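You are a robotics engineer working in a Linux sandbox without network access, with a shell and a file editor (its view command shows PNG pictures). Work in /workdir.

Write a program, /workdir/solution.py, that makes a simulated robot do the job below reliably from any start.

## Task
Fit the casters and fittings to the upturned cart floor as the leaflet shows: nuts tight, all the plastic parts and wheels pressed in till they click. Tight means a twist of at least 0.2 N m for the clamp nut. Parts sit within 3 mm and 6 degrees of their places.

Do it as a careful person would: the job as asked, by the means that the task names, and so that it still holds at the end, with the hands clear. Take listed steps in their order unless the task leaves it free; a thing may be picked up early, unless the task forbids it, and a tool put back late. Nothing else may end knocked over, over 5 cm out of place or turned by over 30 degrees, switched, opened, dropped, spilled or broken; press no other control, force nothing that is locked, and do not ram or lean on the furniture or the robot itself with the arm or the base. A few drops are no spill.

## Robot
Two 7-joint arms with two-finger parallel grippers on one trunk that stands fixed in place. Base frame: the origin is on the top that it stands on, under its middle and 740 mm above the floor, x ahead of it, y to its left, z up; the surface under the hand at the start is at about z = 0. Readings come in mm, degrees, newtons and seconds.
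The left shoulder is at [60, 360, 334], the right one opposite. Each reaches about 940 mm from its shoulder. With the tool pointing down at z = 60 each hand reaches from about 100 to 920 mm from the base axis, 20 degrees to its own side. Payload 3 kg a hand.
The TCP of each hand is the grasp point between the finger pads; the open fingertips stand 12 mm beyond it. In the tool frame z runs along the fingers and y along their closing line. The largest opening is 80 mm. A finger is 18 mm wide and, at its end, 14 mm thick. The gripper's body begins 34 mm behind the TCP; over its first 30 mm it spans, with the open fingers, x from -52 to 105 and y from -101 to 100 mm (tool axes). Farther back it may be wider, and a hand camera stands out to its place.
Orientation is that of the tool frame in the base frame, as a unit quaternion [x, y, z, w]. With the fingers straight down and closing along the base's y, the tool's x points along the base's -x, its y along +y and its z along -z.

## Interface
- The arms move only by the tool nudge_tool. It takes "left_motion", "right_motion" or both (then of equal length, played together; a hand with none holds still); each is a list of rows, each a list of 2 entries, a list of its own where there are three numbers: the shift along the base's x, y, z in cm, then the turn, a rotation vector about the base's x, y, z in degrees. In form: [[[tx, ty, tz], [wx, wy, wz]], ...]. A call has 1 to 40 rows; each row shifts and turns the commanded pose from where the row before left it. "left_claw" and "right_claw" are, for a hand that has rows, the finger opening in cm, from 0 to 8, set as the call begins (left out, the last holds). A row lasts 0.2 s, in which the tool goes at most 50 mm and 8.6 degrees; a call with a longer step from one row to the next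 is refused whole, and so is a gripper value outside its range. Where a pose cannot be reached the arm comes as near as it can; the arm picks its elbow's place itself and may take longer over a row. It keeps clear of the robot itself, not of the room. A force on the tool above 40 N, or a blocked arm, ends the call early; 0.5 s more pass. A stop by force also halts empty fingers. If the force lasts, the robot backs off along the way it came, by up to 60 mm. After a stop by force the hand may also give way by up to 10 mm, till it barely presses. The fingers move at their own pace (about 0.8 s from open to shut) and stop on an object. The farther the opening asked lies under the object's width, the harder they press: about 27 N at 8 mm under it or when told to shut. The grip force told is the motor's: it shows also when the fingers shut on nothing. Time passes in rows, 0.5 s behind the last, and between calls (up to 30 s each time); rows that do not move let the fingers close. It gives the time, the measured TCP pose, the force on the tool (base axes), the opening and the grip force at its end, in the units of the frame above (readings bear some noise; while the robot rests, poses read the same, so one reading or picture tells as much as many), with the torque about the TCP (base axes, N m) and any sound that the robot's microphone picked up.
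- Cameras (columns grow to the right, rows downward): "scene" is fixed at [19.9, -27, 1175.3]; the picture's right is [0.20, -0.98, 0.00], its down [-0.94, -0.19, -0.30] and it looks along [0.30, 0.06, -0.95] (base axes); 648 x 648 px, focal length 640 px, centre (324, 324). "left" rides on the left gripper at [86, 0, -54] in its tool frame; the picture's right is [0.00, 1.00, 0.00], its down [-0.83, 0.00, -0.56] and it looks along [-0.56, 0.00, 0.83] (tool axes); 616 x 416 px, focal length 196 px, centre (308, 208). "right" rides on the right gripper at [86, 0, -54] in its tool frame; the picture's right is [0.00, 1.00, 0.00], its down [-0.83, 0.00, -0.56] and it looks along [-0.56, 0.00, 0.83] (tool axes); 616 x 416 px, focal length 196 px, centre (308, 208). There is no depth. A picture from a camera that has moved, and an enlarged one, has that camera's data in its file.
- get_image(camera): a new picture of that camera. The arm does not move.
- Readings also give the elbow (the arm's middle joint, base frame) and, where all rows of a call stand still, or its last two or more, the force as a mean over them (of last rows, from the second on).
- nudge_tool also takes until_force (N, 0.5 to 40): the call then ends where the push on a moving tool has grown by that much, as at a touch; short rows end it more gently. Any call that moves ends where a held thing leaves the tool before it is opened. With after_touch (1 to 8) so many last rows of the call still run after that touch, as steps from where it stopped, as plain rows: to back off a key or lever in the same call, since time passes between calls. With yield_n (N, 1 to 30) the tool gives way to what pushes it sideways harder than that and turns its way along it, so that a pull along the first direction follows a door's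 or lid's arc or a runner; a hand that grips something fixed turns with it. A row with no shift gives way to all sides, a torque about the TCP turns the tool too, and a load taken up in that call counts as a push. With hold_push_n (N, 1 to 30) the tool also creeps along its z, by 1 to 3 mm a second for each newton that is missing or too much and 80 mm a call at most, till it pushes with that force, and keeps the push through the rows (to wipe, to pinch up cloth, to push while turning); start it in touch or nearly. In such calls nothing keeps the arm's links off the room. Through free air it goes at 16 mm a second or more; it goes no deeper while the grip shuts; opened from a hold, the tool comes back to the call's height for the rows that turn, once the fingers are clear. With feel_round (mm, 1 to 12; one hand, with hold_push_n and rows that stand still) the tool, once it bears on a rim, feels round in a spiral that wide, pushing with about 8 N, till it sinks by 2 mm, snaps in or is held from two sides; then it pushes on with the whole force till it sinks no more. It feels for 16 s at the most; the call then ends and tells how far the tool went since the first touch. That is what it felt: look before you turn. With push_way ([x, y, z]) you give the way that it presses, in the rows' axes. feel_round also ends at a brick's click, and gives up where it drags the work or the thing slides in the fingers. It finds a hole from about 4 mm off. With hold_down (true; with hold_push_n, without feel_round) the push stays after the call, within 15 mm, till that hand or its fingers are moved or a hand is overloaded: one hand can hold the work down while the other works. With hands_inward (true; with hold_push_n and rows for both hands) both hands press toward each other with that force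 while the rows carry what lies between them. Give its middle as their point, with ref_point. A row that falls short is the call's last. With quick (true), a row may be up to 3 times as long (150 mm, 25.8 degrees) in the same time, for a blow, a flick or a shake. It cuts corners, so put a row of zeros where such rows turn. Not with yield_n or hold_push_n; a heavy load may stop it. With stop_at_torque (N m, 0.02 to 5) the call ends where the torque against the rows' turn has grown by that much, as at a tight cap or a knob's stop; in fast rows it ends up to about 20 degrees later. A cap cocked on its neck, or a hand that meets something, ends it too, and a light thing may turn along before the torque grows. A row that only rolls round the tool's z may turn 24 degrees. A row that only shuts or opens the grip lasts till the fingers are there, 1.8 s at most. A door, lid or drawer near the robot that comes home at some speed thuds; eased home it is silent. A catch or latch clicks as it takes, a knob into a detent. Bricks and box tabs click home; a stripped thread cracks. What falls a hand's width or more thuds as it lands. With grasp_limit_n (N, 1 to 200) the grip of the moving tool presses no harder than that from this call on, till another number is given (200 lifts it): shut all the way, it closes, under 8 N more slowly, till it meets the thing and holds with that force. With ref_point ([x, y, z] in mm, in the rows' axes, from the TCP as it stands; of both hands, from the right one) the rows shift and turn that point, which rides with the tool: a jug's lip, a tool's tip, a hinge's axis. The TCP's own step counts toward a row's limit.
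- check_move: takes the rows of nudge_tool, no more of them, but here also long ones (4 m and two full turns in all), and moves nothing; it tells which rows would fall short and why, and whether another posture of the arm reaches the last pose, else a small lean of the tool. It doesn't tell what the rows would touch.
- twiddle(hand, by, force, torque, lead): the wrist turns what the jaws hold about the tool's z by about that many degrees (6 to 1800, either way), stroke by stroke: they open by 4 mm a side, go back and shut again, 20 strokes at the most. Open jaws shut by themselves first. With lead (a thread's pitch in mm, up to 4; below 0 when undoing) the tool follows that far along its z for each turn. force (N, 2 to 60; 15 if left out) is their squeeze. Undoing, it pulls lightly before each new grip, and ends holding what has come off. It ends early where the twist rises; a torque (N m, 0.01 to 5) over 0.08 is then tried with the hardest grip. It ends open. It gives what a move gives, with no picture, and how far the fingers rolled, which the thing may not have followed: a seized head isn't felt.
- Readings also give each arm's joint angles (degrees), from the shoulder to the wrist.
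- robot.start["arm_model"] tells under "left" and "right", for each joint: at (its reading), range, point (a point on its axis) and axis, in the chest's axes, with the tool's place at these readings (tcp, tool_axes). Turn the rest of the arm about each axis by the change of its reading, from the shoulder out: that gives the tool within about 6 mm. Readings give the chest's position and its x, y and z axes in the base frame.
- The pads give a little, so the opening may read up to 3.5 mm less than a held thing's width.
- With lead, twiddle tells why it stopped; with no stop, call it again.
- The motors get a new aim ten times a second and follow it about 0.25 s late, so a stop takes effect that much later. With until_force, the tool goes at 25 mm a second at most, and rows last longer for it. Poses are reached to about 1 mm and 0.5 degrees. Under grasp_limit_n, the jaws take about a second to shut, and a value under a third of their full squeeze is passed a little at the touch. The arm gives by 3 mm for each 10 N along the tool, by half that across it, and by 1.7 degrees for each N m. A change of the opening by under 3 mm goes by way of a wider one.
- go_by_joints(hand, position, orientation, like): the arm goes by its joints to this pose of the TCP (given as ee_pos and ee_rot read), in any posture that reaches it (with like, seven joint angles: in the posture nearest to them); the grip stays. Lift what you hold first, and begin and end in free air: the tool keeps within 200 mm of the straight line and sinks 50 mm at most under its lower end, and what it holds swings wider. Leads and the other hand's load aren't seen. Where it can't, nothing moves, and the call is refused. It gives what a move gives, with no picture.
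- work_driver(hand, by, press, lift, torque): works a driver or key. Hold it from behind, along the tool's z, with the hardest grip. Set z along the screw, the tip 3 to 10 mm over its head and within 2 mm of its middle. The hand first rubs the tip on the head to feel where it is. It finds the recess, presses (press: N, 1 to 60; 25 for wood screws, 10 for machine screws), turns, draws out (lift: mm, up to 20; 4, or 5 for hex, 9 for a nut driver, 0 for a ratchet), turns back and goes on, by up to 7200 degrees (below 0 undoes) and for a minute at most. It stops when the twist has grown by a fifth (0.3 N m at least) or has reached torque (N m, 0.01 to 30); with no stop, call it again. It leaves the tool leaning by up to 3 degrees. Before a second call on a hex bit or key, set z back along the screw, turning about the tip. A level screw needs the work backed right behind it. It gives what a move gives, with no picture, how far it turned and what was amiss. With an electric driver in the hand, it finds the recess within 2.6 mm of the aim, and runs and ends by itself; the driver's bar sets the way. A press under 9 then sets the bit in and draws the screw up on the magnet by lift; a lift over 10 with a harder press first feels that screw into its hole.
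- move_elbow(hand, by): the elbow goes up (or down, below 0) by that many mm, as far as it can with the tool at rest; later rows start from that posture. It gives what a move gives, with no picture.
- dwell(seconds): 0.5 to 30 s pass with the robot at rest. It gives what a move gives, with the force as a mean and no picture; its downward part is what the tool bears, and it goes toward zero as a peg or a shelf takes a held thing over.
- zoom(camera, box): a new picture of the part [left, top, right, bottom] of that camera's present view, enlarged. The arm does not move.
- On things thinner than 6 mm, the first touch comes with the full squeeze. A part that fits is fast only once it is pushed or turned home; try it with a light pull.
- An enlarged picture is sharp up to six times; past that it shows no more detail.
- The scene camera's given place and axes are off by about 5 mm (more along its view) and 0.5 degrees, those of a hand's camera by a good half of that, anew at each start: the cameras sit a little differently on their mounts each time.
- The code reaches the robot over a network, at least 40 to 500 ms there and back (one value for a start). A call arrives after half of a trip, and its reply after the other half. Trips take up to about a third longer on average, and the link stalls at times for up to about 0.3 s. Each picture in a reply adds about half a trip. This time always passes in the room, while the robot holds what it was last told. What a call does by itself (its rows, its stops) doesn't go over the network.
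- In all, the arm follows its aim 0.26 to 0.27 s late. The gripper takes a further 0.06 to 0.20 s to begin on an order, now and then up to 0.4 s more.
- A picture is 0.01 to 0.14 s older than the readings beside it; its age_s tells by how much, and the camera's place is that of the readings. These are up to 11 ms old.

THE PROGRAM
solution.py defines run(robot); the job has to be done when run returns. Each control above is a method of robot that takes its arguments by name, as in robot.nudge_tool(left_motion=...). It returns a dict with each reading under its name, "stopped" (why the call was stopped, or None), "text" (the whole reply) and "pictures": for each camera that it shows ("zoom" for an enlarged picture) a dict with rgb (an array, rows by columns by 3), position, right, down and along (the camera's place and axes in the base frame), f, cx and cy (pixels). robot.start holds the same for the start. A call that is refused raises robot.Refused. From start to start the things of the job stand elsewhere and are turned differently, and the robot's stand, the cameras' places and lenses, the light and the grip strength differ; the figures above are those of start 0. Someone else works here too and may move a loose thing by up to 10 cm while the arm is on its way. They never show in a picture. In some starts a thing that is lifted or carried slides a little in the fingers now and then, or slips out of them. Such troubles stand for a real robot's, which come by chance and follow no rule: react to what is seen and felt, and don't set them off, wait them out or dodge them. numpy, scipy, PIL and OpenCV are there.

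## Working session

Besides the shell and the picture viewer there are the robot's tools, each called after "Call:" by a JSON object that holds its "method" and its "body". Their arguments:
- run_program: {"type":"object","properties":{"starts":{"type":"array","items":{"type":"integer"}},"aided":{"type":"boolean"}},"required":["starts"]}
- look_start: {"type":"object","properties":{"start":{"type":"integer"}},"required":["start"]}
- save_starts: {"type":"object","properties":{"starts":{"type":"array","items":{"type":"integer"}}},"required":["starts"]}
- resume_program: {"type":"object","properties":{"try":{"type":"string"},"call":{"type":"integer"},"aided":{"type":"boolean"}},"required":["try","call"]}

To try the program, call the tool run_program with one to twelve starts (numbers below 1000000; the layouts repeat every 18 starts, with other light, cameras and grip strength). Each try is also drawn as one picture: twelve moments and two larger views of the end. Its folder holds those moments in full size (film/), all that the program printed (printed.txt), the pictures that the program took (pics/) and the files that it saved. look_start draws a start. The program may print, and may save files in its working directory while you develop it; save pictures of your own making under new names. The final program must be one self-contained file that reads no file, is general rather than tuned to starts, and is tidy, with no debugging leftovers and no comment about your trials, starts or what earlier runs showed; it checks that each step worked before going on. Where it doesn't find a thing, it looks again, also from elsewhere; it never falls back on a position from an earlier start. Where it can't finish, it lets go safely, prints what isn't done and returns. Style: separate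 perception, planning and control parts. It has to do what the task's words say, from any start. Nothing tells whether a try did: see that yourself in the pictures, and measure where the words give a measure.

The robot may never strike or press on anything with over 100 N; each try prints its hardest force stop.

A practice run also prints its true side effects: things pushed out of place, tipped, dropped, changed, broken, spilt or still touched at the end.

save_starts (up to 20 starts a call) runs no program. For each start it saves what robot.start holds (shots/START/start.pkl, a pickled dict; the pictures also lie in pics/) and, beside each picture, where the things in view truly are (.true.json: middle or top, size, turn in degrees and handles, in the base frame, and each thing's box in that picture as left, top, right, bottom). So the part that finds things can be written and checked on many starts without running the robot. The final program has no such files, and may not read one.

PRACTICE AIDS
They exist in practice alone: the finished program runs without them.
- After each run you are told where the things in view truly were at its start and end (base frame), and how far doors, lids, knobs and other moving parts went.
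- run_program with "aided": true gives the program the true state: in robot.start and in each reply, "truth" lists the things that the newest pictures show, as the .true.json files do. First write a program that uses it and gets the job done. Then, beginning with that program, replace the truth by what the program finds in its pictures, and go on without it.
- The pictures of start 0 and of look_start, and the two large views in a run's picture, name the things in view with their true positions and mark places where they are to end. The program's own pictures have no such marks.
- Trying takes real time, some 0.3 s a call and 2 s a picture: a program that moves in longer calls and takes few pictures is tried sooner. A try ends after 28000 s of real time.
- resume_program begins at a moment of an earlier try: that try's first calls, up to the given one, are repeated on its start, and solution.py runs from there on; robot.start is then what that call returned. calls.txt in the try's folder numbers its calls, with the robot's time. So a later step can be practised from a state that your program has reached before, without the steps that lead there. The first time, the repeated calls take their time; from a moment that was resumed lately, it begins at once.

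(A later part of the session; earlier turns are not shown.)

```bash
cd /workdir && cat src/40_control.py dev/harness.py build.py
```

```text
# ======================================================================================================
# Control
# ======================================================================================================

STILL = [[0.0, 0.0, 0.0], [0.0, 0.0, 0.0]]


class Link:
    """The robot, with its newest readings and the sounds heard since they were last cleared."""

    def __init__(self, robot):
        self.robot, self.readings, self.heard = robot, robot.start, ""

    @property
    def clicked(self):
        return "snap" in self.heard or "click" in self.heard

    def call(self, control, **arguments):
        try:
            reply = getattr(self.robot, control)(**arguments)
        except self.robot.Refused as refusal:
            raise Trouble(f"{control} was refused: {refusal}") from refusal
        if "left_ee_pos" in reply:
            self.readings = reply
            self.heard += reply.get("heard") or ""
        return reply


def rows_along(poses):
    steps = (step_between(start, end) for start, end in zip(poses, poses[1:]))
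    return [[(step[:3] / 10).tolist(), step[3:].tolist()] for step in steps]


class Hand:
    """One arm with its gripper and its camera."""

    def __init__(self, link, name):
        self.link, self.name, self.mount = link, name, Mount()
        self.lens = link.robot.start["pictures"][name]

    def read(self, what):
        return np.array(self.link.readings[f"{self.name}_{what}"], float)

    @property
    def pose(self):
        return frame(Rotation.from_quat(self.read("ee_rot")).as_matrix().T, self.read("ee_pos"))

    @property
    def opening(self):
        return float(self.read("gripper_width"))

    @property
    def yaw(self):
        return heading(self.pose[:3, 1]) - 90

    def play(self, rows, opening=None, **options):
        """Plays the rows; gives the reason if they were stopped."""
        if opening is not None:
            options[f"{self.name}_claw"] = float(np.clip(opening, 0, 80)) / 10
        for first in range(0, len(rows), 40):
            stopped = self.link.call("nudge_tool", **{f"{self.name}_motion": rows[first:first + 40]}, **options)["stopped"]
            if stopped:
                return stopped
        return None

    def rows_to(self, poses, shift_step=45.0, turn_step=8.0):
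        return rows_along(traced([self.pose, *poses], shift_step, turn_step))

    def reaches(self, poses):
        rows = rows_along([self.pose, *poses])
        return "would fall short" not in self.link.call("check_move", **{f"{self.name}_motion": rows})["text"]

    def can_take(self, pose):
        """Whether any posture of the arm reaches a pose."""
        return "no clear posture" not in self.link.call("check_move", **{f"{self.name}_motion": rows_along([self.pose, pose])})["text"]

    def holds(self, width=None):
        """Whether the fingers are shut on something, of about that width if one is given."""
        return self.opening > 0.8 and self.read("gripper_force") > 5 and (width is None or -6 < self.opening - width < 3)

    def height_over(self, pose):
        return self.pose[2, 3] - pose[2, 3]

    def move(self, *poses, speed=45.0, **options):
        """Goes through the poses; anything that keeps the tool from the last of them is Trouble."""
        for way in (poses, poses[-1:]):
            stopped = self.play(self.rows_to(way, speed), **options)
            miss = step_between(self.pose, poses[-1])
            if stopped or norm(miss[:3]) > 20:
                break
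            if norm(miss[:3]) < 5 and norm(miss[3:]) < 3:
                return
        raise Trouble(f"the {self.name} hand didn't get there: {stopped or 'it fell short'}")

    def settle(self, pose, point=(0, 0, 0), tolerance=0.7):
        """Brings a point of the tool's frame to where a pose puts it.

        The arm moves in steps of about a millimetre; a short lift and return takes out a part of a step by chance.
        """
        for _ in range(7):
            twist = step_between(self.pose, pose)[3:]
            twist[np.abs(twist) < 0.5] = 0
            miss = apply(pose, point) - apply(moved(self.pose, np.r_[0, 0, 0, twist]), point)
            if norm(miss[:2]) < tolerance and abs(miss[2]) < 1.2 and not twist.any():
                break
            step = np.r_[np.round(miss / 1.1), twist]
            lift = shift(z=0 if step.any() else 3)
            self.play(self.rows_to([lift @ self.pose, moved(self.pose, step)], 2, 3))

    def lower(self, pose, force, speed=5.0):
        """Goes toward a pose until it meets something; gives the height that is left."""
        self.play(self.rows_to([pose], speed), until_force=force)
        return self.height_over(pose)

    def push_down(self, force, seconds, **options):
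        self.play([STILL] * round(seconds / 0.2), hold_push_n=force, push_way=[0, 0, -1], **options)

    def rub(self, direction, force):
        """Slides 2 mm to and fro while pushing down."""
        rows = [[(0.05 * way * direction).tolist(), STILL[1]] for way in [1] * 4 + [-1] * 8 + [1] * 4]
        self.play(rows, hold_push_n=force, push_way=[0, 0, -1])

    def twist(self, torque):
        """Shuts the fingers and turns them clockwise, a little at a time; gives the highest twist (N m) that they met."""
        self.grip(0)
        highest = 0.0
        for _ in range(6):
            self.play([[STILL[0], [0.0, 0.0, -1.0]]] * 3 + [STILL] * 2)
            highest = max(highest, self.read("moment")[2])
            if highest >= torque:
                break
        return highest

    def grip(self, opening):
        self.play([STILL], opening)
        return self.opening

    def picture(self):
        return View(self.link.call("get_image", camera=self.name)["pictures"][self.name], self.mount, self.opening)

    def close_up(self, point, radius):
        """An enlarged picture of what lies within a radius of a point."""
        x, y, depth = apply(inv(self.pose @ CAMERA_IN_TOOL), point)
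        size = np.array(self.lens["rgb"].shape[1::-1])
        half = size / 2 * np.clip(2 * self.lens["f"] * radius / max(depth, 1) / size[1], 1 / 6, 1)
        middle = np.clip(size / 2 + self.lens["f"] * np.array([x, y]) / max(depth, 1), half, size - half)
        reply = self.link.call("zoom", camera=self.name, box=np.r_[middle - half, middle + half].round().astype(int).tolist())
        return View(reply["pictures"]["zoom"], self.mount, self.opening)


def move_both(hands, poses):
    """Takes both hands straight to their poses at once."""
    steps = [step_between(hand.pose, pose) for hand, pose in zip(hands, poses)]
    count = int(max(max(norm(step[:3]) / 45, norm(step[3:]) / 8) for step in steps)) + 1
    rows = {f"{hand.name}_motion": [[(step[:3] / 10 / count).tolist(), (step[3:] / count).tolist()]] * count + [STILL] * 2
            for hand, step in zip(hands, steps)}
    stopped = hands[0].link.call("nudge_tool", **rows, left_claw=8, right_claw=8)["stopped"]
    if stopped:
        raise Trouble(f"the hands were stopped: {stopped}")

# ---- development harness ----
import pickle, time, traceback, os, re, glob
np.set_printoptions(precision=2, suppress=True, linewidth=250)
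KINDS = {k.name: k for k in PARTS + (FLOOR, BATTENS, LEAFLET, CARTON, BLOCK, STRIPS, ARM_FOOT, POST_FOOT)}
class D: n = 0; t0 = time.time(); log = None; views = 0; t = 0
def dlog(*a):
    D.log.write(f"[{D.n} t{D.t:.0f} r{time.time()-D.t0:.0f}] " + ' '.join(str(x) for x in a) + '\n'); D.log.flush()
def yp(T): return f"({T[0,3]:.1f},{T[1,3]:.1f},{T[2,3]:.1f} y{(heading(T[:3,1])+90)%360-180:.1f} p{np.degrees(np.arctan2(T[2,0],-T[2,2])):.1f})"
def fmt(x):
    if isinstance(x, Thing): return f"{x.kind.name}@{x.middle.round(1)}L{x.kind.lie(x.pose)}"
    if isinstance(x, Transfer): return f"<{x.hand} c{x.cost:.0f} w{x.width} p{x.play},{x.release_play} o{len(x.way_out)} to{yp(x.target@x.grip)}>"
    if isinstance(x, np.ndarray) and x.shape == (4, 4): return yp(x)
    if isinstance(x, (Kind, Hand)): return x.name
    if isinstance(x, (float, np.floating)): return f"{x:.2f}"
    if isinstance(x, (tuple, list)) and len(x) < 7: return '[' + ','.join(fmt(y) for y in x) + ']'
    if isinstance(x, (int, str, bool, np.bool_, type(None))) or isinstance(x, np.ndarray) and x.size < 8: return str(x)
    return '.'
def trace(owner, name, before=False):
    f = getattr(owner, name) if owner else globals()[name]
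    def g(*a, **k):
        args = ','.join(fmt(x) for x in a[1 if owner else 0:])
        if before: dlog('>', name, args)
        try: r = f(*a, **k)
        except Trouble as e:
            dlog('!', name, 'TROUBLE', e); raise
        if not before: dlog('=', name, args, '->', fmt(r))
        return r
    if owner: setattr(owner, name, g)
    else: globals()[name] = g
class Proxy:
    def __init__(s, robot): s.r = robot; s.start = robot.start; s.Refused = robot.Refused
    def __getattr__(s, name):
        def call(**k):
            D.n += 1
            try: r = getattr(s.r, name)(**k)
            except s.Refused as e:
                dlog('REFUSED', name, e); raise
            D.t = r.get('time_s', D.t)
            o = {a: b for a, b in k.items() if not a.endswith('motion') and a not in ('position', 'orientation', 'like', 'push_way', 'box')}
            h = k.get('hand') or ('left' if 'left_motion' in k else 'right')
            if 'left_ee_pos' in r:
                T = frame(Rotation.from_quat(r[h+'_ee_rot']).as_matrix().T, r[h+'_ee_pos'])
                rows = k.get(h+'_motion', []); tot = np.sum([x[0] for x in rows], axis=0)*10 if rows else ''
                extra = [l for l in r['text'].split('\n') if l.strip() and not re.match(r'\s*(left_|right_|chest |time_s|heard|(left|right) joints allow)', l) and l != r['stopped']]
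                dlog('  ', name[:5], h[0], len(rows), tot, o or '', yp(T), 'F', r[h+'_contact_force'], 'M', r[h+'_moment'], 'w', r[h+'_gripper_width'], ('TOUCH' + r['stopped'][14:18] if 'as much as was asked' in r['stopped'] else r['stopped']) if r['stopped'] else '', ' | '.join(extra)[:400],
                     {a: b for a, b in r.items() if not a.startswith(('left', 'right', 'chest', 'time_s', 'text', 'truth', 'pictures', 'stopped'))} or '')
            elif name == 'check_move':
                if 'every row is in reach' not in r['text']: dlog('   check', h, r['text'][:300].replace('\n', ' '))
            return r
        return call
_init = View.__init__
def _view(s, picture, mount, opening):
    _init(s, picture, mount, opening); s.id = D.n
    if D.log: pickle.dump((picture, mount.error, mount.table_colour, opening), open(f'v{D.n}.pkl', 'wb')); dlog('   view', D.n)
View.__init__ = _view
def checkpoint(job):
    pickle.dump(dict(things=[(t.kind.name, t.pose, t.fitted) for t in job.things], floor=job.floor, active=job.active, region=np.packbits(job.planner.region),
                     mounts={n: (h.mount.error, h.mount.table_colour) for n, h in job.hands.items()}, n=D.n, start={k: v for k, v in job.link.robot.start.items() if k != 'pictures'},
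                     lens={n: dict(h.lens, rgb=np.zeros(h.lens['rgb'].shape[:2]+(0,))) for n, h in job.hands.items()}, readings=job.link.readings), open(f'cp{D.n}.pkl', 'wb'))
def restore(robot, path):
    c = pickle.load(open(path, 'rb')); robot.start = dict(c['start'], pictures=c['lens']); job = Job(robot); D.n = c['n']
    job.things = [Thing(KINDS[a], b, f) for a, b, f in c['things']]; job.floor = c['floor']; job.active = c['active']; job.link.readings = c['readings']
    job.planner.set_table(np.unpackbits(c['region'])[:PLAN.shape[0]*PLAN.shape[1]].reshape(PLAN.shape[:2]) > 0)
    for n, (e, tc) in c['mounts'].items(): job.hands[n].mount.set(e); job.hands[n].mount.table_colour = tc
    return job
_advance = Job.advance
def _adv(s, kind, seat):
    checkpoint(s); dlog('CP', kind.name, seat[:3, 3])
    if STOP and kind.name in STOP: raise SystemExit
    return _advance(s, kind, seat)
Job.advance = _adv
_fih = find_in_hand
def find_in_hand(view, kind, expected):
    r = _fih(view, kind, expected); d = step_between(expected, r[1]); d[:3] = apply(r[1], kind.shape.middle) - apply(expected, kind.shape.middle)
    pickle.dump((kind.name, expected, r[1]), open(f'h{view.id}.pkl', 'wb')); dlog('= in_hand', kind.name, f'q{r[0]:.2f}', d); return r
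_near = Search.near
def _nr(s, point, radius, heights=(0.0,)):
    r = _near(s, point, radius, heights)
    if len(s.views) == 1: dlog('= near', s.kind.name, f'q{r[0]:.2f}', r[1] is not None and fmt(Thing(s.kind, r[1])), 'was', np.round(point, 1))
    return r
Search.near = _nr
for n in ('fit', 'set_aside', 'press', 'ease', 'take_stock', 'look_at', 'insert', 'recover', 'survey', 'tighten', 'unload'):
    if hasattr(Job, n): trace(Job, n, True)
for n in ('find_parts', 'calibrate'): trace(None, n)
_print = print
def print(*a):
    _print(*a)
    if D.log: dlog('PRINT', *a)
if QUICK:
    def _tight(s, seat):
        s.reach_for(seat[:3, 3] + NUT_GRIP * UP, range(0, 360, 15), 39, 0)
        s.link.call("twiddle", hand=s.hand.name, by=120, force=25, lead=1.0, torque=0.3)
        s.hand.move(shift(z=45) @ s.hand.pose, speed=15, until_force=12)
    Job.tighten = _tight
def run(robot):
    D.log = open('log.txt', 'w'); robot = Proxy(robot); cv2.setNumThreads(1)
    job = restore(robot, RESUME) if RESUME else Job(robot)
    try: (globals().get('experiment') or Job.work)(job); job.finish()
    except SystemExit: pass
    except Exception as e: print('EXC', repr(e)); dlog(traceback.format_exc())
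    dlog('mounts', [h.mount.error for h in job.hands.values()])
    print('fitted', sum(t.fitted for t in job.things), 'calls', D.n, f'sim {D.t:.0f} real {time.time()-D.t0:.0f}')
import sys,glob
s=''.join(open(f).read() for f in sorted(glob.glob('/workdir/src/*.py')))
a=dict(x.split('=',1) for x in sys.argv[1:] if '=' in x)
if 'final' not in sys.argv:
    cp=a.get('cp'); cp=cp and glob.glob(f"/workdir/runs/{cp.split(':')[0]}*/cp{cp.split(':')[1]}.pkl")[0]
    s+=f"\nQUICK={'quick' in sys.argv}\nRESUME={cp!r}\nSTOP={a.get('stop','').replace('_',' ').split(',') if 'stop' in a else None!r}\n"+open('/workdir/dev/harness.py').read()+(open(a['x']).read() if 'x' in a else '')
compile(s,'solution.py','exec'); open('/workdir/solution.py','w').write(s)
```

```bash
cd /workdir && cat src/50_job.py
```

```text
# ======================================================================================================
# The job
# ======================================================================================================

SWEEP = ((380, 450, -170, 250), (560, 450, -170, 290), (560, 150, -490, 290), (380, 150, -490, 250))   # x, left y, right y, z
PARKED = {"left": tool_pose((290, 700, 340), 55), "right": tool_pose((290, -700, 340), -55)}
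SURE, SEEN = 0.5, 0.36                               # the quality of a fit that needs no second look, and of one that counts
HOVER = 60.0
NUT_PITCH, NUT_GRIP = 1.0, 26.5                      # the latter is the height of the TCP over the nut's seat
NUT_TWIST, LEAST_TWIST = 0.3, 0.24                   # N m: what is aimed at, and what will do
MOVES_A_SEAT = 16


@dataclass
class Fitting:
    """How a kind of part goes into its seat. Heights count from the seat."""
    depth: float                                     # the height of the first possible touch
    caught: float                                    # the height under which it is surely on its way in
    clicks: bool = False
    let_go: tuple = (0,)                             # the heights at which the fingers may open
    opening: float = 0.0                             # of the fingers as they press on it
    slant: np.ndarray = field(default_factory=shift)  # how it is held on the way in, so that its own edges guide it


FITTINGS = {RING: Fitting(8, 5, True, opening=78), CATCH: Fitting(10, 6, True), BUSH: Fitting(10, 6.5, True, (3, 5)),
            RAIL: Fitting(20, 14, let_go=(0, 4, 8, 12), opening=16),
            FORK: Fitting(18, 10, opening=16, slant=shift(y=FORK_HOLE) @ turn(x=5) @ shift(y=-FORK_HOLE)),
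            NUT: Fitting(15.5, 11, let_go=(7,)), WHEEL: Fitting(33, 7, True)}


@dataclass
class Load:
    """A part in the fingers."""
    thing: Thing
    plan: Transfer
    in_hand: np.ndarray                              # the part in the tool's frame
    source: np.ndarray                               # the tool's pose where the part came free


class Job:
    def __init__(self, robot):
        self.link, self.planner = Link(robot), Planner(robot.start)
        self.hands = {name: Hand(self.link, name) for name in HANDS}
        self.things, self.floor = [], None
        self.active, self.load = None, None          # the name of the hand at work, and what it holds
        self.astray = None                           # where the part that was handled last is to be looked for

    @property
    def hand(self):
        return self.hands[self.active]

    def others(self, thing):
        return [other for other in self.things if other is not thing]

    def loose(self, kinds=PARTS):
        return [thing for thing in self.things if thing.kind in kinds and not thing.fitted]

    def missing(self, kind):
        return kind.count - sum(thing.kind is kind for thing in self.things)

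    def fitted(self, kind):
        return sum(thing.kind is kind and thing.fitted for thing in self.things)

    # ---------------------------------------------------------------- getting about

    def travel(self, hand, goal, opening=None):
        """Takes a hand, and what it holds, over everything to a pose."""
        points = np.r_[finger_points(hand.opening), finger_points(hand.opening if opening is None else opening)]
        if self.load:
            points = np.r_[points, apply(self.load.in_hand, self.load.thing.kind.shape.skin)]
        for eased in (False, True):
            if eased:
                self.ease(hand)
            routes = self.planner.routes(hand.name, self.things, hand.read("joint angles"), hand.pose, goal, points)
            for poses in itertools.islice(routes, 5):
                if hand.reaches([*poses, goal]):
                    if poses[0, 2, 3] > hand.pose[2, 3] + 2:
                        hand.move(poses[0])
                    hand.move(*thinned(poses), opening=opening)
                    if poses[-1, 2, 3] > goal[2, 3] + 2:
                        hand.move(goal)
                    return
        self.planner.shunned.append((hand.name, goal))
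        raise Trouble(f"the {hand.name} hand finds no way")

    def ease(self, hand):
        """Lifts the hand and brings the arm back into the posture that the planner reckons with."""
        pose = shift(z=max(0, 200 - hand.pose[2, 3])) @ hand.pose
        hand.play(hand.rows_to([pose]))
        posture = self.planner.arms[hand.name].solve(pose[None])[0][0]
        self.link.call("go_by_joints", hand=hand.name, position=pose[:3, 3].tolist(),
                       orientation=Rotation.from_matrix(pose[:3, :3]).as_quat().tolist(), like=posture.tolist())

    def use(self, name):
        """The hand of that name, with the other one out of its way."""
        if name != self.active:
            other = HANDS[name == "left"]
            self.travel(self.hands[other], PARKED[other], opening=80)
            self.active = name
        return self.hands[name]

    def reach_for(self, point, yaws, opening, height):
        """Takes an empty hand, pointing down, to a height over a point; gives the tool's pose at the point."""
        poses = np.array([tool_pose(point, yaw) for yaw in yaws])
        turns = norm(rotation_of(poses @ inv(self.hand.pose)), axis=1)
        name, pose = self.planner.stance(self.things, poses, 0.03 * turns, opening, 2, self.active)
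        hand = self.use(name)
        self.travel(hand, shift(z=height + 25) @ pose, opening)
        hand.move(shift(z=height) @ pose, speed=5, until_force=4)
        hand.settle(shift(z=height) @ pose)
        return pose

    # ---------------------------------------------------------------- looking

    def sweep(self, offset=(0, 0, 0)):
        """Pictures of the whole table."""
        hands, views = list(self.hands.values()), []
        stops = [[tool_pose(np.add((x, y, z), offset), 0, 30) for y in ys] for x, *ys, z in SWEEP]
        if self.floor is None:
            move_both(hands, [shift(min(0, 470 - hand.pose[0, 3]), 0, max(0, 290 - hand.pose[2, 3])) @ hand.pose for hand in hands])
        else:
            self.travel(self.use("right"), stops[0][1], opening=80)
            self.travel(hands[0], stops[0][0], opening=80)
        self.active = None
        for poses in stops:
            move_both(hands, poses)
            views += [hand.picture() for hand in hands]
        return views

    def look_at(self, point, distance, radius, yaw=None, pitch=30, names=HANDS):
        """A picture of a point from about a distance, yaw and pitch."""
        options = list(itertools.product(range(0, 360, 20), (-15, 0, 15, 30, 45, 60), (1, 1.25, 1.6)))
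        poses = np.array([tool_pose(point, a, b) @ shift(*-distance * far * CAMERA_IN_TOOL[:3, 2] - CAMERA_IN_TOOL[:3, 3])
                          for a, b, far in options])
        costs = np.array([0.2 * abs(b - pitch) + 15 * far + (0.2 * abs((a - yaw + 180) % 360 - 180) if yaw is not None else 0)
                          for a, b, far in options])
        costs[poses[:, 2, 3] < 75] = np.inf
        name, pose = self.planner.stance(self.things, poses, costs, 80, 15, self.active, names)
        hand = self.use(name)
        self.travel(hand, pose, opening=80)
        hand.play([STILL] * 2)
        return hand.close_up(point, radius)

    def refit(self, views, thing, radius=9):
        """Whether the views show a loose part about where it is believed to be; if so, its pose is brought up to date."""
        others = self.others(thing)
        quality, pose = Search(views, thing.kind, others).near(thing.middle, radius, supports(others, thing.middle))
        if quality > SEEN:
            thing.pose = thing.kind.nearest(pose, thing.pose)
        return quality > SEEN

    def get_bearings(self):
        """Finds the floor and what stands round it, and calibrates both cameras on the floor."""
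        views = []
        for offset in ((0, 0, 0), (-40, 60, 40), (-40, -60, 40)):
            views += self.sweep(offset)
            self.planner.set_table(table_region(views))
            self.things = find_station(views, self.planner.region)
            if not self.missing(FLOOR):
                break
        else:
            raise Trouble("the cart floor is not to be seen")
        floor, close = next(thing.pose for thing in self.things if thing.kind is FLOOR), []
        for name, side in (("right", 1), ("left", -1)):
            for x, yaw, pitch, distance in ((0, 130, 30, 220), (0, 60, 30, 220), (0, -40, 10, 220), (-60, 0, 20, 170)):
                close.append(self.look_at(apply(floor, (x, 0, FLOOR_TOP)), distance, 0.65 * distance, side * yaw, pitch, [name]))
        self.floor = calibrate(close, floor)
        self.things = [Thing(thing.kind, self.floor if thing.kind in (FLOOR, BATTENS) else thing.pose) for thing in self.things]
        for thing in self.things:
            if thing.kind in (BLOCK, STRIPS, LEAFLET, CARTON):
                search = Search(views, thing.kind, self.others(thing))
                thing.pose = search.refine(search.best_views(thing.middle), thing.pose, None, 5)
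        return views

    def take_stock(self, views, places):
        """Finds the missing parts in the views; while some are still missing, it looks at the places in turn."""
        doubted = []
        for place in [None] * bool(views) + places:
            if not any(self.missing(kind) for kind in PARTS):
                break
            try:
                if place is not None:
                    views = views + [self.look_at(place, 230, 230)]
                for kind in PARTS:
                    for quality, thing in find_parts(views, self.things, kind, self.missing(kind), self.planner.region):
                        if not self.missing(kind) or any(other.kind is kind and norm(other.middle - thing.middle) < 12 for other in doubted):
                            continue
                        if quality < SURE:
                            doubted.append(Thing(kind, thing.pose))
                            views = views + [self.look_at(thing.middle, 170, kind.shape.radius + 40)]
                        if quality >= SURE or self.refit(views[-1:], thing, 14):
                            self.things.append(thing)
            except Trouble:
                continue

    def survey(self, views):
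        """Finds all the loose parts anew."""
        self.things = [thing for thing in self.things if thing not in self.loose()]
        ys = PLAN[self.planner.region][:, 1]
        self.take_stock(views, [np.r_[x, y, 0] for x in (130, 660, 400) for y in np.linspace(ys.min() + 110, ys.max() - 110, 4)])

    # ---------------------------------------------------------------- handling

    def pick(self, thing, plan):
        """Takes a part and lifts it, unless the plan no longer suits what is seen; tells which."""
        hand, before = self.use(plan.hand), thing.pose
        if not hand.can_take(plan.target @ plan.grip):
            self.planner.shunned.append((hand.name, plan.target @ plan.grip))
            return False
        self.travel(hand, shift(z=HOVER) @ thing.pose @ plan.grip, opening=80)
        hand.play([STILL])
        views = [hand.close_up(thing.middle, thing.kind.shape.radius + 30)]
        self.astray = thing.middle
        if not self.refit(views, thing):
            raise Trouble(f"the {thing.kind.name} is not where it was")
        for other in self.loose():
            if other is not thing and views[0].holds(views[0].project(other.middle), 30):
                search = Search(views, other.kind, self.others(other))
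                pose = search.refine(views, other.pose, search.screens(other.middle))
                if search.quality(views, pose, search.screens(other.middle)) > SURE:
                    other.pose = pose
        tool, way_out = thing.pose @ plan.grip, [thing.pose @ pose @ plan.grip for pose in plan.way_out]
        play = self.planner.fit_cost(self.planner.room(self.others(thing)), tool[None], plan.width)[1][0]
        change = step_between(before, thing.pose)
        if not play or norm(change[3:]) > 12 or norm(change[:3]) > (1.5 if way_out else 12):
            return False
        if not hand.reaches([shift(z=HOVER) @ tool, tool, *way_out]):
            self.planner.shunned.append((hand.name, tool))
            return False
        above = shift(z=np.clip(apply(thing.pose, thing.kind.shape.corners)[:, 2].max() + 22 - tool[2, 3], 12, HOVER)) @ tool
        hand.move(shift(z=HOVER) @ tool, opening=plan.width + 2 * play)
        for pose in (above, tool):
            if hand.lower(pose, 4) > 2.5:
                self.planner.shunned.append((hand.name, tool))
                raise Trouble(f"the fingers met something on the way down to the {thing.kind.name}")
            hand.settle(pose)
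        hand.grip(0)
        if not hand.holds(plan.width):
            hand.grip(plan.width + 2 * play)
            self.planner.shunned.append((hand.name, tool))
            raise Trouble(f"the fingers didn't get hold of the {thing.kind.name}")
        self.things.remove(thing)
        self.load = Load(thing, plan, inv(plan.grip), [tool, *way_out][-1])
        if way_out:
            hand.move(*way_out, speed=5, until_force=12)
        hand.move(shift(z=30) @ hand.pose, until_force=12)
        return True

    def check_hold(self):
        if not self.hand.holds(self.load.plan.width):
            raise Trouble(f"the {self.load.thing.kind.name} is not in the fingers")

    def bring(self, height):
        """Brings the held part to a height over its target, however it now sits in the fingers; gives the tool's pose there."""
        hand, load = self.hand, self.load
        kind, target = load.thing.kind, load.plan.target
        self.travel(hand, shift(z=height + 10) @ target @ inv(load.in_hand))
        hand.play([STILL])
        self.check_hold()
        view = hand.close_up(apply(hand.pose @ load.in_hand, kind.shape.middle), kind.shape.radius * 1.1 + 8)
        quality, in_hand = find_in_hand(view, kind, load.in_hand)
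        if quality < SEEN:
            raise Trouble(f"it is unclear how the {kind.name} sits in the fingers")
        load.in_hand = kind.nearest(in_hand, load.in_hand)
        tool = target @ inv(load.in_hand)
        if not self.planner.fits(self.things, tool, load.plan.width):
            raise Trouble(f"the {kind.name} has slid too far in the fingers")
        hand.settle(shift(z=height) @ tool, load.in_hand[:3, 3], 0.5)
        return tool

    def let_go(self, play):
        self.astray, self.load = apply(self.hand.pose @ self.load.in_hand, self.load.thing.kind.shape.middle), None
        self.hand.grip(self.hand.opening + 2 * play)
        self.hand.move(shift(z=45) @ self.hand.pose, speed=15, until_force=12)

    def set_aside(self, thing, plan):
        if self.pick(thing, plan):
            tool = self.bring(6)
            self.hand.lower(shift(z=-1) @ tool, 2, speed=1)
            self.let_go(plan.release_play)
            self.things.append(Thing(thing.kind, plan.target))

    def insert(self, seat):
        """Feels the held part into its seat, as far as the fingers can go with it; tells whether it is home."""
        hand, load, kind = self.hand, self.load, self.load.thing.kind
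        fitting, raised = FITTINGS[kind], load.plan.target[2, 3] - seat[2, 3]
        load.plan.target = load.plan.target @ fitting.slant

        def height():
            return raised + hand.height_over(tool)

        def caught():
            return self.link.clicked or height() < fitting.caught

        for _ in range(4):
            tool = self.bring(fitting.depth - raised + 3)
            hand.lower(shift(z=0 if raised else -2) @ tool, 6 if fitting.clicks else 3, speed=2)
            if not caught() and height() > fitting.depth - 3:
                hand.push_down(4, 1.6, yield_n=1)
            if not caught() and kind is FORK and height() < fitting.depth - 2:
                hand.rub(seat[:3, 0], 2.5)
            elif not caught():
                hand.push_down(5, 0.4, feel_round=3)
            if caught() and kind is FORK:
                tool = shift(z=-height()) @ hand.pose @ load.in_hand @ inv(fitting.slant) @ inv(load.in_hand)
                hand.lower(shift(z=-1) @ tool, 5, speed=1)
            if caught() and fitting.clicks and not raised and not self.link.clicked:
                hand.lower(shift(z=-10) @ hand.pose, 22, speed=1)
            self.check_hold()
            if caught():
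                return abs(height()) < 2.5 and self.link.clicked == fitting.clicks
            hand.move(shift(z=fitting.depth - raised + 13) @ tool, speed=15, until_force=12)
        raise Trouble(f"the {kind.name} doesn't go into its seat")

    def press(self, kind, seat):
        """Feels with the fingertips for a part in its seat, and presses it home."""
        fitting, corners = FITTINGS[kind], apply(seat, kind.shape.corners)
        top = corners[:, 2].max()
        yaws = heading(self.floor[:, 0]) + np.arange(90, 450, 180 if kind in (RAIL, FORK) else 15)
        pose = self.reach_for(np.r_[corners[corners[:, 2] > top - 1, :2].mean(axis=0), top + FINGER_TIP], yaws,
                              fitting.opening, fitting.depth + 3)
        height, home = self.hand.lower(shift(z=-5) @ pose, 3, speed=2), fitting.caught if kind is NUT else 2
        for force in (12, 22, 30) if fitting.clicks else (10,):
            if -3 < height < fitting.caught + 1 and (height > home or fitting.clicks and not self.link.clicked):
                height = self.hand.lower(shift(z=-12) @ pose, force, speed=1)
        self.hand.move(shift(z=45) @ pose, speed=15)
        if not -3 < height < home:
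            raise Trouble(f"the {kind.name} is not home in its seat")

    def tighten(self, seat):
        """Screws down the nut that sits on a stud, and measures the twist that it takes."""
        point, twist = seat[:3, 3] + NUT_GRIP * UP, 0.0
        self.reach_for(point, range(0, 360, 15), 39, 0)
        hand = self.hand
        for number in range(8):
            if self.link.call("twiddle", hand=hand.name, by=720, force=25, lead=NUT_PITCH, torque=NUT_TWIST)["stopped"] or number > 2:
                hand.settle(tool_pose(point, hand.yaw))
                twist = max(twist, hand.twist(NUT_TWIST))
                hand.grip(39)
            if twist >= NUT_TWIST or twist >= LEAST_TWIST and number > 4:
                break
            hand.settle(tool_pose(point, hand.yaw))
        hand.move(shift(z=45) @ hand.pose, speed=15, until_force=12)
        if twist < LEAST_TWIST:
            raise Trouble("the clamp nut doesn't get tight")

    def secure(self, kind, seat, home):
        """Finishes the fitting of a part that was let go in its seat."""
        if not home:
            self.press(kind, seat)
        if kind is NUT:
            self.tighten(seat)
        self.things.append(Thing(kind, seat, fitted=True))

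    def fit(self, thing, plan, seat):
        self.link.heard = ""
        if self.pick(thing, plan):
            home = self.insert(seat)
            self.let_go(plan.release_play)
            self.secure(thing.kind, seat, home or thing.kind is NUT)

    # ---------------------------------------------------------------- putting things right

    def unload(self):
        """Leaves what the hand may still hold in a free place on the table. What doesn't come away stays where it is."""
        hand, load = self.hand, self.load
        if hand.holds() and not hand.play(hand.rows_to([shift(z=25) @ hand.pose], 5), until_force=12):
            places = self.planner.put_down(hand.name, load.thing, self.things, inv(load.in_hand), load.plan.width)
            for tool in places + [load.source]:
                with contextlib.suppress(Trouble):
                    self.travel(hand, shift(z=30) @ tool)
                    break
            if hand.holds():
                hand.lower(shift(z=-hand.pose[2, 3]) @ hand.pose, 2, speed=2)
        self.let_go(4)

    def free_hands(self):
        if self.load:
            self.unload()
        for hand in self.hands.values():
            if hand.pose[2, 3] < 110:
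                hand.play(hand.rows_to([shift(z=110 - hand.pose[2, 3]) @ hand.pose], 15), until_force=15)

    def recover(self, kind, seat):
        """Frees the hands, and finds out anew how things lie where the trouble was."""
        self.free_hands()
        place, self.astray = self.astray, None
        if place is not None:
            if self.missing(kind) and norm((place - apply(seat, kind.shape.middle))[:2]) < 30:
                with contextlib.suppress(Trouble):
                    self.link.heard = ""
                    return self.secure(kind, seat, False)
                self.free_hands()
            self.things = [thing for thing in self.things if thing not in self.loose() or norm(thing.middle - place) > 170]
            self.take_stock([], [np.r_[place[:2], 0]])
        if any(self.missing(each) for each in PARTS):
            self.survey(self.sweep())

    # ---------------------------------------------------------------- the steps

    def in_the_way(self):
        """The loose parts that lie on the floor or in its hole."""
        def over_floor(point):
            x, y, z = apply(inv(self.floor), point)
            return np.hypot(x, y) < HOLE_RADIUS or z > FLOOR_TOP + 3 and FLOOR_XS[0] < x < FLOOR_XS[1] and abs(y) < FLOOR_YS[1]
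        return [thing for thing in self.loose() if over_floor(thing.middle)]

    def advance(self, kind, seat):
        """Makes the next move toward a part of the kind in the seat."""
        planner, heights = self.planner, FITTINGS[kind].let_go
        goal = Goal(np.array([shift(z=height) @ seat @ like for like in kind.likes for height in heights]),
                    np.tile(0.8 * np.subtract(heights, heights[0]), len(kind.likes)), 56, True)
        first = self.in_the_way()
        for thing in first:
            plan = thing.kind is not kind and planner.move_aside(thing, self.others(thing), favoured=self.active)
            if plan:
                return self.set_aside(thing, plan)
        direct = {thing: planner.transfer(thing, self.others(thing), goal, self.active) for thing in self.loose([kind])}
        for thing in sorted(direct, key=lambda thing: (thing not in first, direct[thing].cost if direct[thing] else np.inf)):
            plan, final = planner.next_move(thing, self.others(thing), goal, self.active)
            if plan:
                return self.fit(thing, plan, seat) if final else self.set_aside(thing, plan)
        for thing in direct:
            for other in planner.blockers(thing, self.others(thing), goal):
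                plan = planner.move_aside(other, self.others(other), thing.middle, self.active)
                if plan:
                    return self.set_aside(other, plan)
            self.astray = thing.middle
        raise Trouble(f"no {kind.name} can be taken")

    def fill(self, kind, seat):
        """Works on a seat until a part is fitted in it."""
        before, troubled = self.fitted(kind), False
        for _ in range(MOVES_A_SEAT):
            try:
                (self.recover if troubled else self.advance)(kind, seat)
                troubled = False
            except Trouble as trouble:
                print(f"Trying again: {trouble}.")
                troubled = True
            if self.fitted(kind) > before:
                return
        raise Trouble(f"a {kind.name} can't be fitted")

    def work(self):
        if self.floor is None:
            self.survey(self.get_bearings())
        for kind, seats in SEATS.items():
            for seat in seats[self.fitted(kind):]:
                self.fill(kind, self.floor @ seat)

    def finish(self):
        """Takes the hands clear of the work, and tells what is left to do."""
        with contextlib.suppress(Trouble):
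            self.free_hands()
            if self.active:
                self.travel(self.hand, PARKED[self.active], opening=80)
        left = [f"{kind.count - self.fitted(kind)} x {kind.name}" for kind in SEATS if self.fitted(kind) < kind.count]
        print(f"Not fitted: {', '.join(left)}." if left else "All parts are fitted.")


def run(robot):
    job = Job(robot)
    try:
        job.work()
    except Trouble as trouble:
        print(f"Giving up: {trouble}.")
    finally:
        job.finish()
```

```bash
cd /workdir && cat dev/cpl.py dev/ih.py dev/cc.py dev/t10.py; cat L K; ls runs | tail -20; cat dev/c6.py
```

```text
# load the dev build offline with a checkpoint:  from cpl import *; job=cp('014_start2',107)
import subprocess,glob,pickle,types,sys
_s=''.join(open(f).read() for f in sorted(glob.glob('/workdir/src/*.py')))+"\nQUICK=False\nRESUME=None\nSTOP=None\n"+open('/workdir/dev/harness.py').read()
exec(compile(_s,'sol','exec'),globals())
def dlog(*a): print(*a)
def rd(run): return glob.glob(f'/workdir/runs/{run}*')[0]
def cp(run,n): return restore(types.SimpleNamespace(), f'{rd(run)}/cp{n}.pkl')
def vw(run,n,mount=None):
    p,e,tc,o=pickle.load(open(f'{rd(run)}/v{n}.pkl','rb')); m=mount or Mount()
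    if not mount: m.set(e); m.table_colour=tc
    return View(p,m,o)
def draw(view,items,scale=1):
    im=cv2.resize(view.rgb,None,fx=scale,fy=scale,interpolation=cv2.INTER_CUBIC)
    for (shape,pose),c in zip(items,itertools.cycle([(255,0,0),(0,200,0),(0,0,255),(255,0,255)])):
        for x,y in (view.project(apply(pose,visible_edges(view,shape,pose)[0]))+.5)*scale-.5: cv2.circle(im,(int(round(x)),int(round(y))),0 if scale==1 else 1,c,-1)
    return im
def show(ims,cols=2,name='a'):
    h=max(i.shape[0] for i in ims); w=max(i.shape[1] for i in ims); rows=-(-len(ims)//cols); out=np.zeros((rows*h,cols*w,3),np.uint8)
    for k,i in enumerate(ims): out[k//cols*h:k//cols*h+i.shape[0],k%cols*w:k%cols*w+i.shape[1]]=i
    cv2.imwrite(f'/workdir/view/{name}.png',out[...,::-1])
# ih.py run:n ...  in-hand overlays
from cpl import *
ims=[]
for a in sys.argv[1:]:
    run,n=a.split(':'); v=vw(run,n); kn,e,h=pickle.load(open(rd(run)+f'/h{n}.pkl','rb'))
    im=draw(v,[(KINDS[kn].shape,v.tool@h)]); im=np.ascontiguousarray(im[:,100:516]); cv2.putText(im,a,(4,14),0,.5,(255,255,0),1); ims.append(im)
show(ims,min(4,len(ims)))
# cc.py run:n ... picture + colour classes
from cpl import *
C=dict(table=(60,110,200),pale=(255,255,255),black=(0,0,0),red=(255,0,0),brown=(150,70,0),wood=(220,170,90),yellow=(255,255,0))
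ims=[]
for a in sys.argv[1:]:
    run,n=a.split(':'); v=vw(run,n); t0=v.mount.table_colour.copy(); c=v.colours; st=np.array([c[k] for k in C])
    im=np.array(list(C.values()),np.uint8)[st.argmax(0)]; im[st.max(0)<.5]=(0,160,0)
    print(a,t0,v.mount.table_colour); ims+=[cv2.resize(x,None,fx=.66,fy=.66,interpolation=cv2.INTER_AREA) for x in (v.rgb,im)]
show(ims,4)
from cpl import *
for run,n,pts in (('022_start14',203,[(320,180),(320,205),(320,228)]),('022_start16',110,[(300,175),(215,200),(300,205),(300,275)]),('022_start0',99,[(300,160),(215,200),(300,185),(300,260)]),('022_start3',165,[(310,140),(310,260)])):
    v=vw(run,n); c=v.colours; r,g,b=cv2.split(np.log(v.rgb.astype(np.float32)+4)); ch=np.stack([r-b,g-(r+b)/2,(r+g+b)/3],2)-v.mount.table_colour
    for x,y in pts:
        w,l,li=ch[y-2:y+3,x-2:x+3].mean((0,1)); print(run,n,v.rgb[y,x],f'warm{w:.2f} hue{l/max(w,.3):.2f} light{li:.2f}',{k:round(float(c[k][y,x]),1) for k in c if c[k][y,x]>.05})
#!/bin/bash
# L run from to
awk -v a=${2:-0} -v b=${3:-999999} '{n=substr($1,2)+0; if ($1 ~ /^\[/ && n>=a && n<=b) print}' /workdir/runs/$1*/log.txt | grep -v '   view' | sed -E "s/ r[0-9]+\]/]/; s/ +/ /g; s/'//g; s/(left|right)_claw/claw/; s/until_force/uf/; s/nudge //" | cut -c1-${W:-190}
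#!/bin/bash
# short log: drops plain moves
/workdir/L "$@" | grep -v -E '\] [lr] [0-9]+ \[[^]]*\] (\{claw: [0-9.]*\} |\{uf: (4|12)\} )?\([^)]*\) F \[[^]]*\] M \[[^]]*\] w [0-9.]+ $'
009_start9
010_start2
011_start16
011_start2
012_start2
013_start2
014_start2
015_start2
016_start2
017_start2
018_start2
019_start2
020_start2
021_start2
022_start0
022_start14
022_start16
022_start3
022_start5
022_start9
exec(open('dev/lib.py').read())
cv2.setNumThreads(1)
NM={'axle rail':RAIL,'caster fork':FORK,'canister ring':RING,'door catch':CATCH,'pivot bush':BUSH,'clamp nut':NUT,'small wheel':WHEEL}
import json
def truth(s,L):
    T={}
    for c in ('scene','left','right'):
        for t in json.load(open(f'shots/{s}/pics/000_{c}.true.json'))['things']: T[(t['name'],tuple(t['centre']))]=t
    for t in L[-1]: T[(t['name'],tuple(t['centre']))]=t
    return list(T.values())
if __name__=='__main__':
  for s in map(int,sys.argv[1:]):
    L=load(f'00[89]_start{s}'); M={h:Mount() for h in HANDS}; V=[View(p,M[p['cam']],80) for p in L[:-1]]; TR=truth(s,L)
    t=time.time(); region=table_region(V); known=find_station(V,region); out=[]
    fl=[k for k in known if k.kind is FLOOR][0]; F=calibrate(V,fl.pose)
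    for k in known:
        if k.kind in(FLOOR,BATTENS): k.pose=F
    for kind in PARTS:
        f=find_parts(V,known,kind,kind.count,region); known+=[th for _,th in f[:kind.count]]
        o=[]
        for i,(q,th) in enumerate(f):
            d=min([norm(th.middle[:2]-x['centre'][:2]) for x in TR if NM.get(x['name']) is kind],default=999)
            o.append(('/' if i==kind.count else '')+f"{q*100:.0f}"+('' if i>=kind.count and d>8 else (f"L{kind.lie(th.pose)}" if kind.lie(th.pose) else '')+('' if d<4 or (d>30 and kind is WHEEL and q>.5) else f"?{d:.0f}@{th.middle[0]:.0f},{th.middle[1]:.0f}")))
        out.append(kind.name.split()[-1]+' '+' '.join(o))
    print(s,len(known)-19,' | '.join(out),f'{time.time()-t:.0f}s',flush=True)
    pickle.dump([(k.kind.name,k.pose) for k in known],open(f'dev/stock{s}.pkl','wb'))
    save([overlay(V[i],[(t.kind.shape,t.pose) for t in known if t.kind in PARTS],1.3) for i in (0,1,4,5)],2,f's{s}')
```

```bash
cd /workdir && for s in 0 3 5 9 14 16; do echo == $s; cat runs/022_start$s/printed.txt | cut -c1-150 | uniq -c | head -30; grep -c . runs/022_start$s/log.txt; done
```

```text
== 0
      5 Trying again: it is unclear how the door catch sits in the fingers.
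      1 Trying again: the pivot bush is not home in its seat.
      7 Trying again: the pivot bush has slid too far in the fingers.
      1 EXC Trouble("a pivot bush can't be fitted")
      1 fitted 3 calls 679 sim 1143 real 1182
981
== 3
      8 Trying again: it is unclear how the door catch sits in the fingers.
      1 EXC Trouble("a door catch can't be fitted")
      1 fitted 1 calls 365 sim 835 real 885
601
== 5
      8 Trying again: the left hand finds no way.
      1 EXC Trouble("a door catch can't be fitted")
      1 fitted 2 calls 210 sim 240 real 449
298
== 9
      1 Trying again: the fingers didn't get hold of the door catch.
      1 Trying again: go_by_joints was refused: it found no way there; nothing moved.
      1 Trying again: it is unclear how the door catch sits in the fingers.
      2 Trying again: the pivot bush is not home in its seat.
      4 Trying again: no pivot bush can be taken.
      1 EXC Trouble("a pivot bush can't be fitted")
      1 fitted 3 calls 982 sim 1981 real 2166
1541
== 14
      1 Trying again: the left hand didn't get there: stopped in row 1 (left hand): the held thing left the tool; the commanded pose is now the measured one.
      7 Trying again: the door catch is not where it was.
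      1 EXC Trouble("a door catch can't be fitted")
      1 fitted 2 calls 268 sim 517 real 780
475
== 16
      1 Trying again: it is unclear how the door catch sits in the fingers.
      1 Trying again: the pivot bush is not home in its seat.
      7 Trying again: it is unclear how the pivot bush sits in the fingers.
      1 EXC Trouble("a pivot bush can't be fitted")
      1 fitted 3 calls 573 sim 1134 real 1110
843
```

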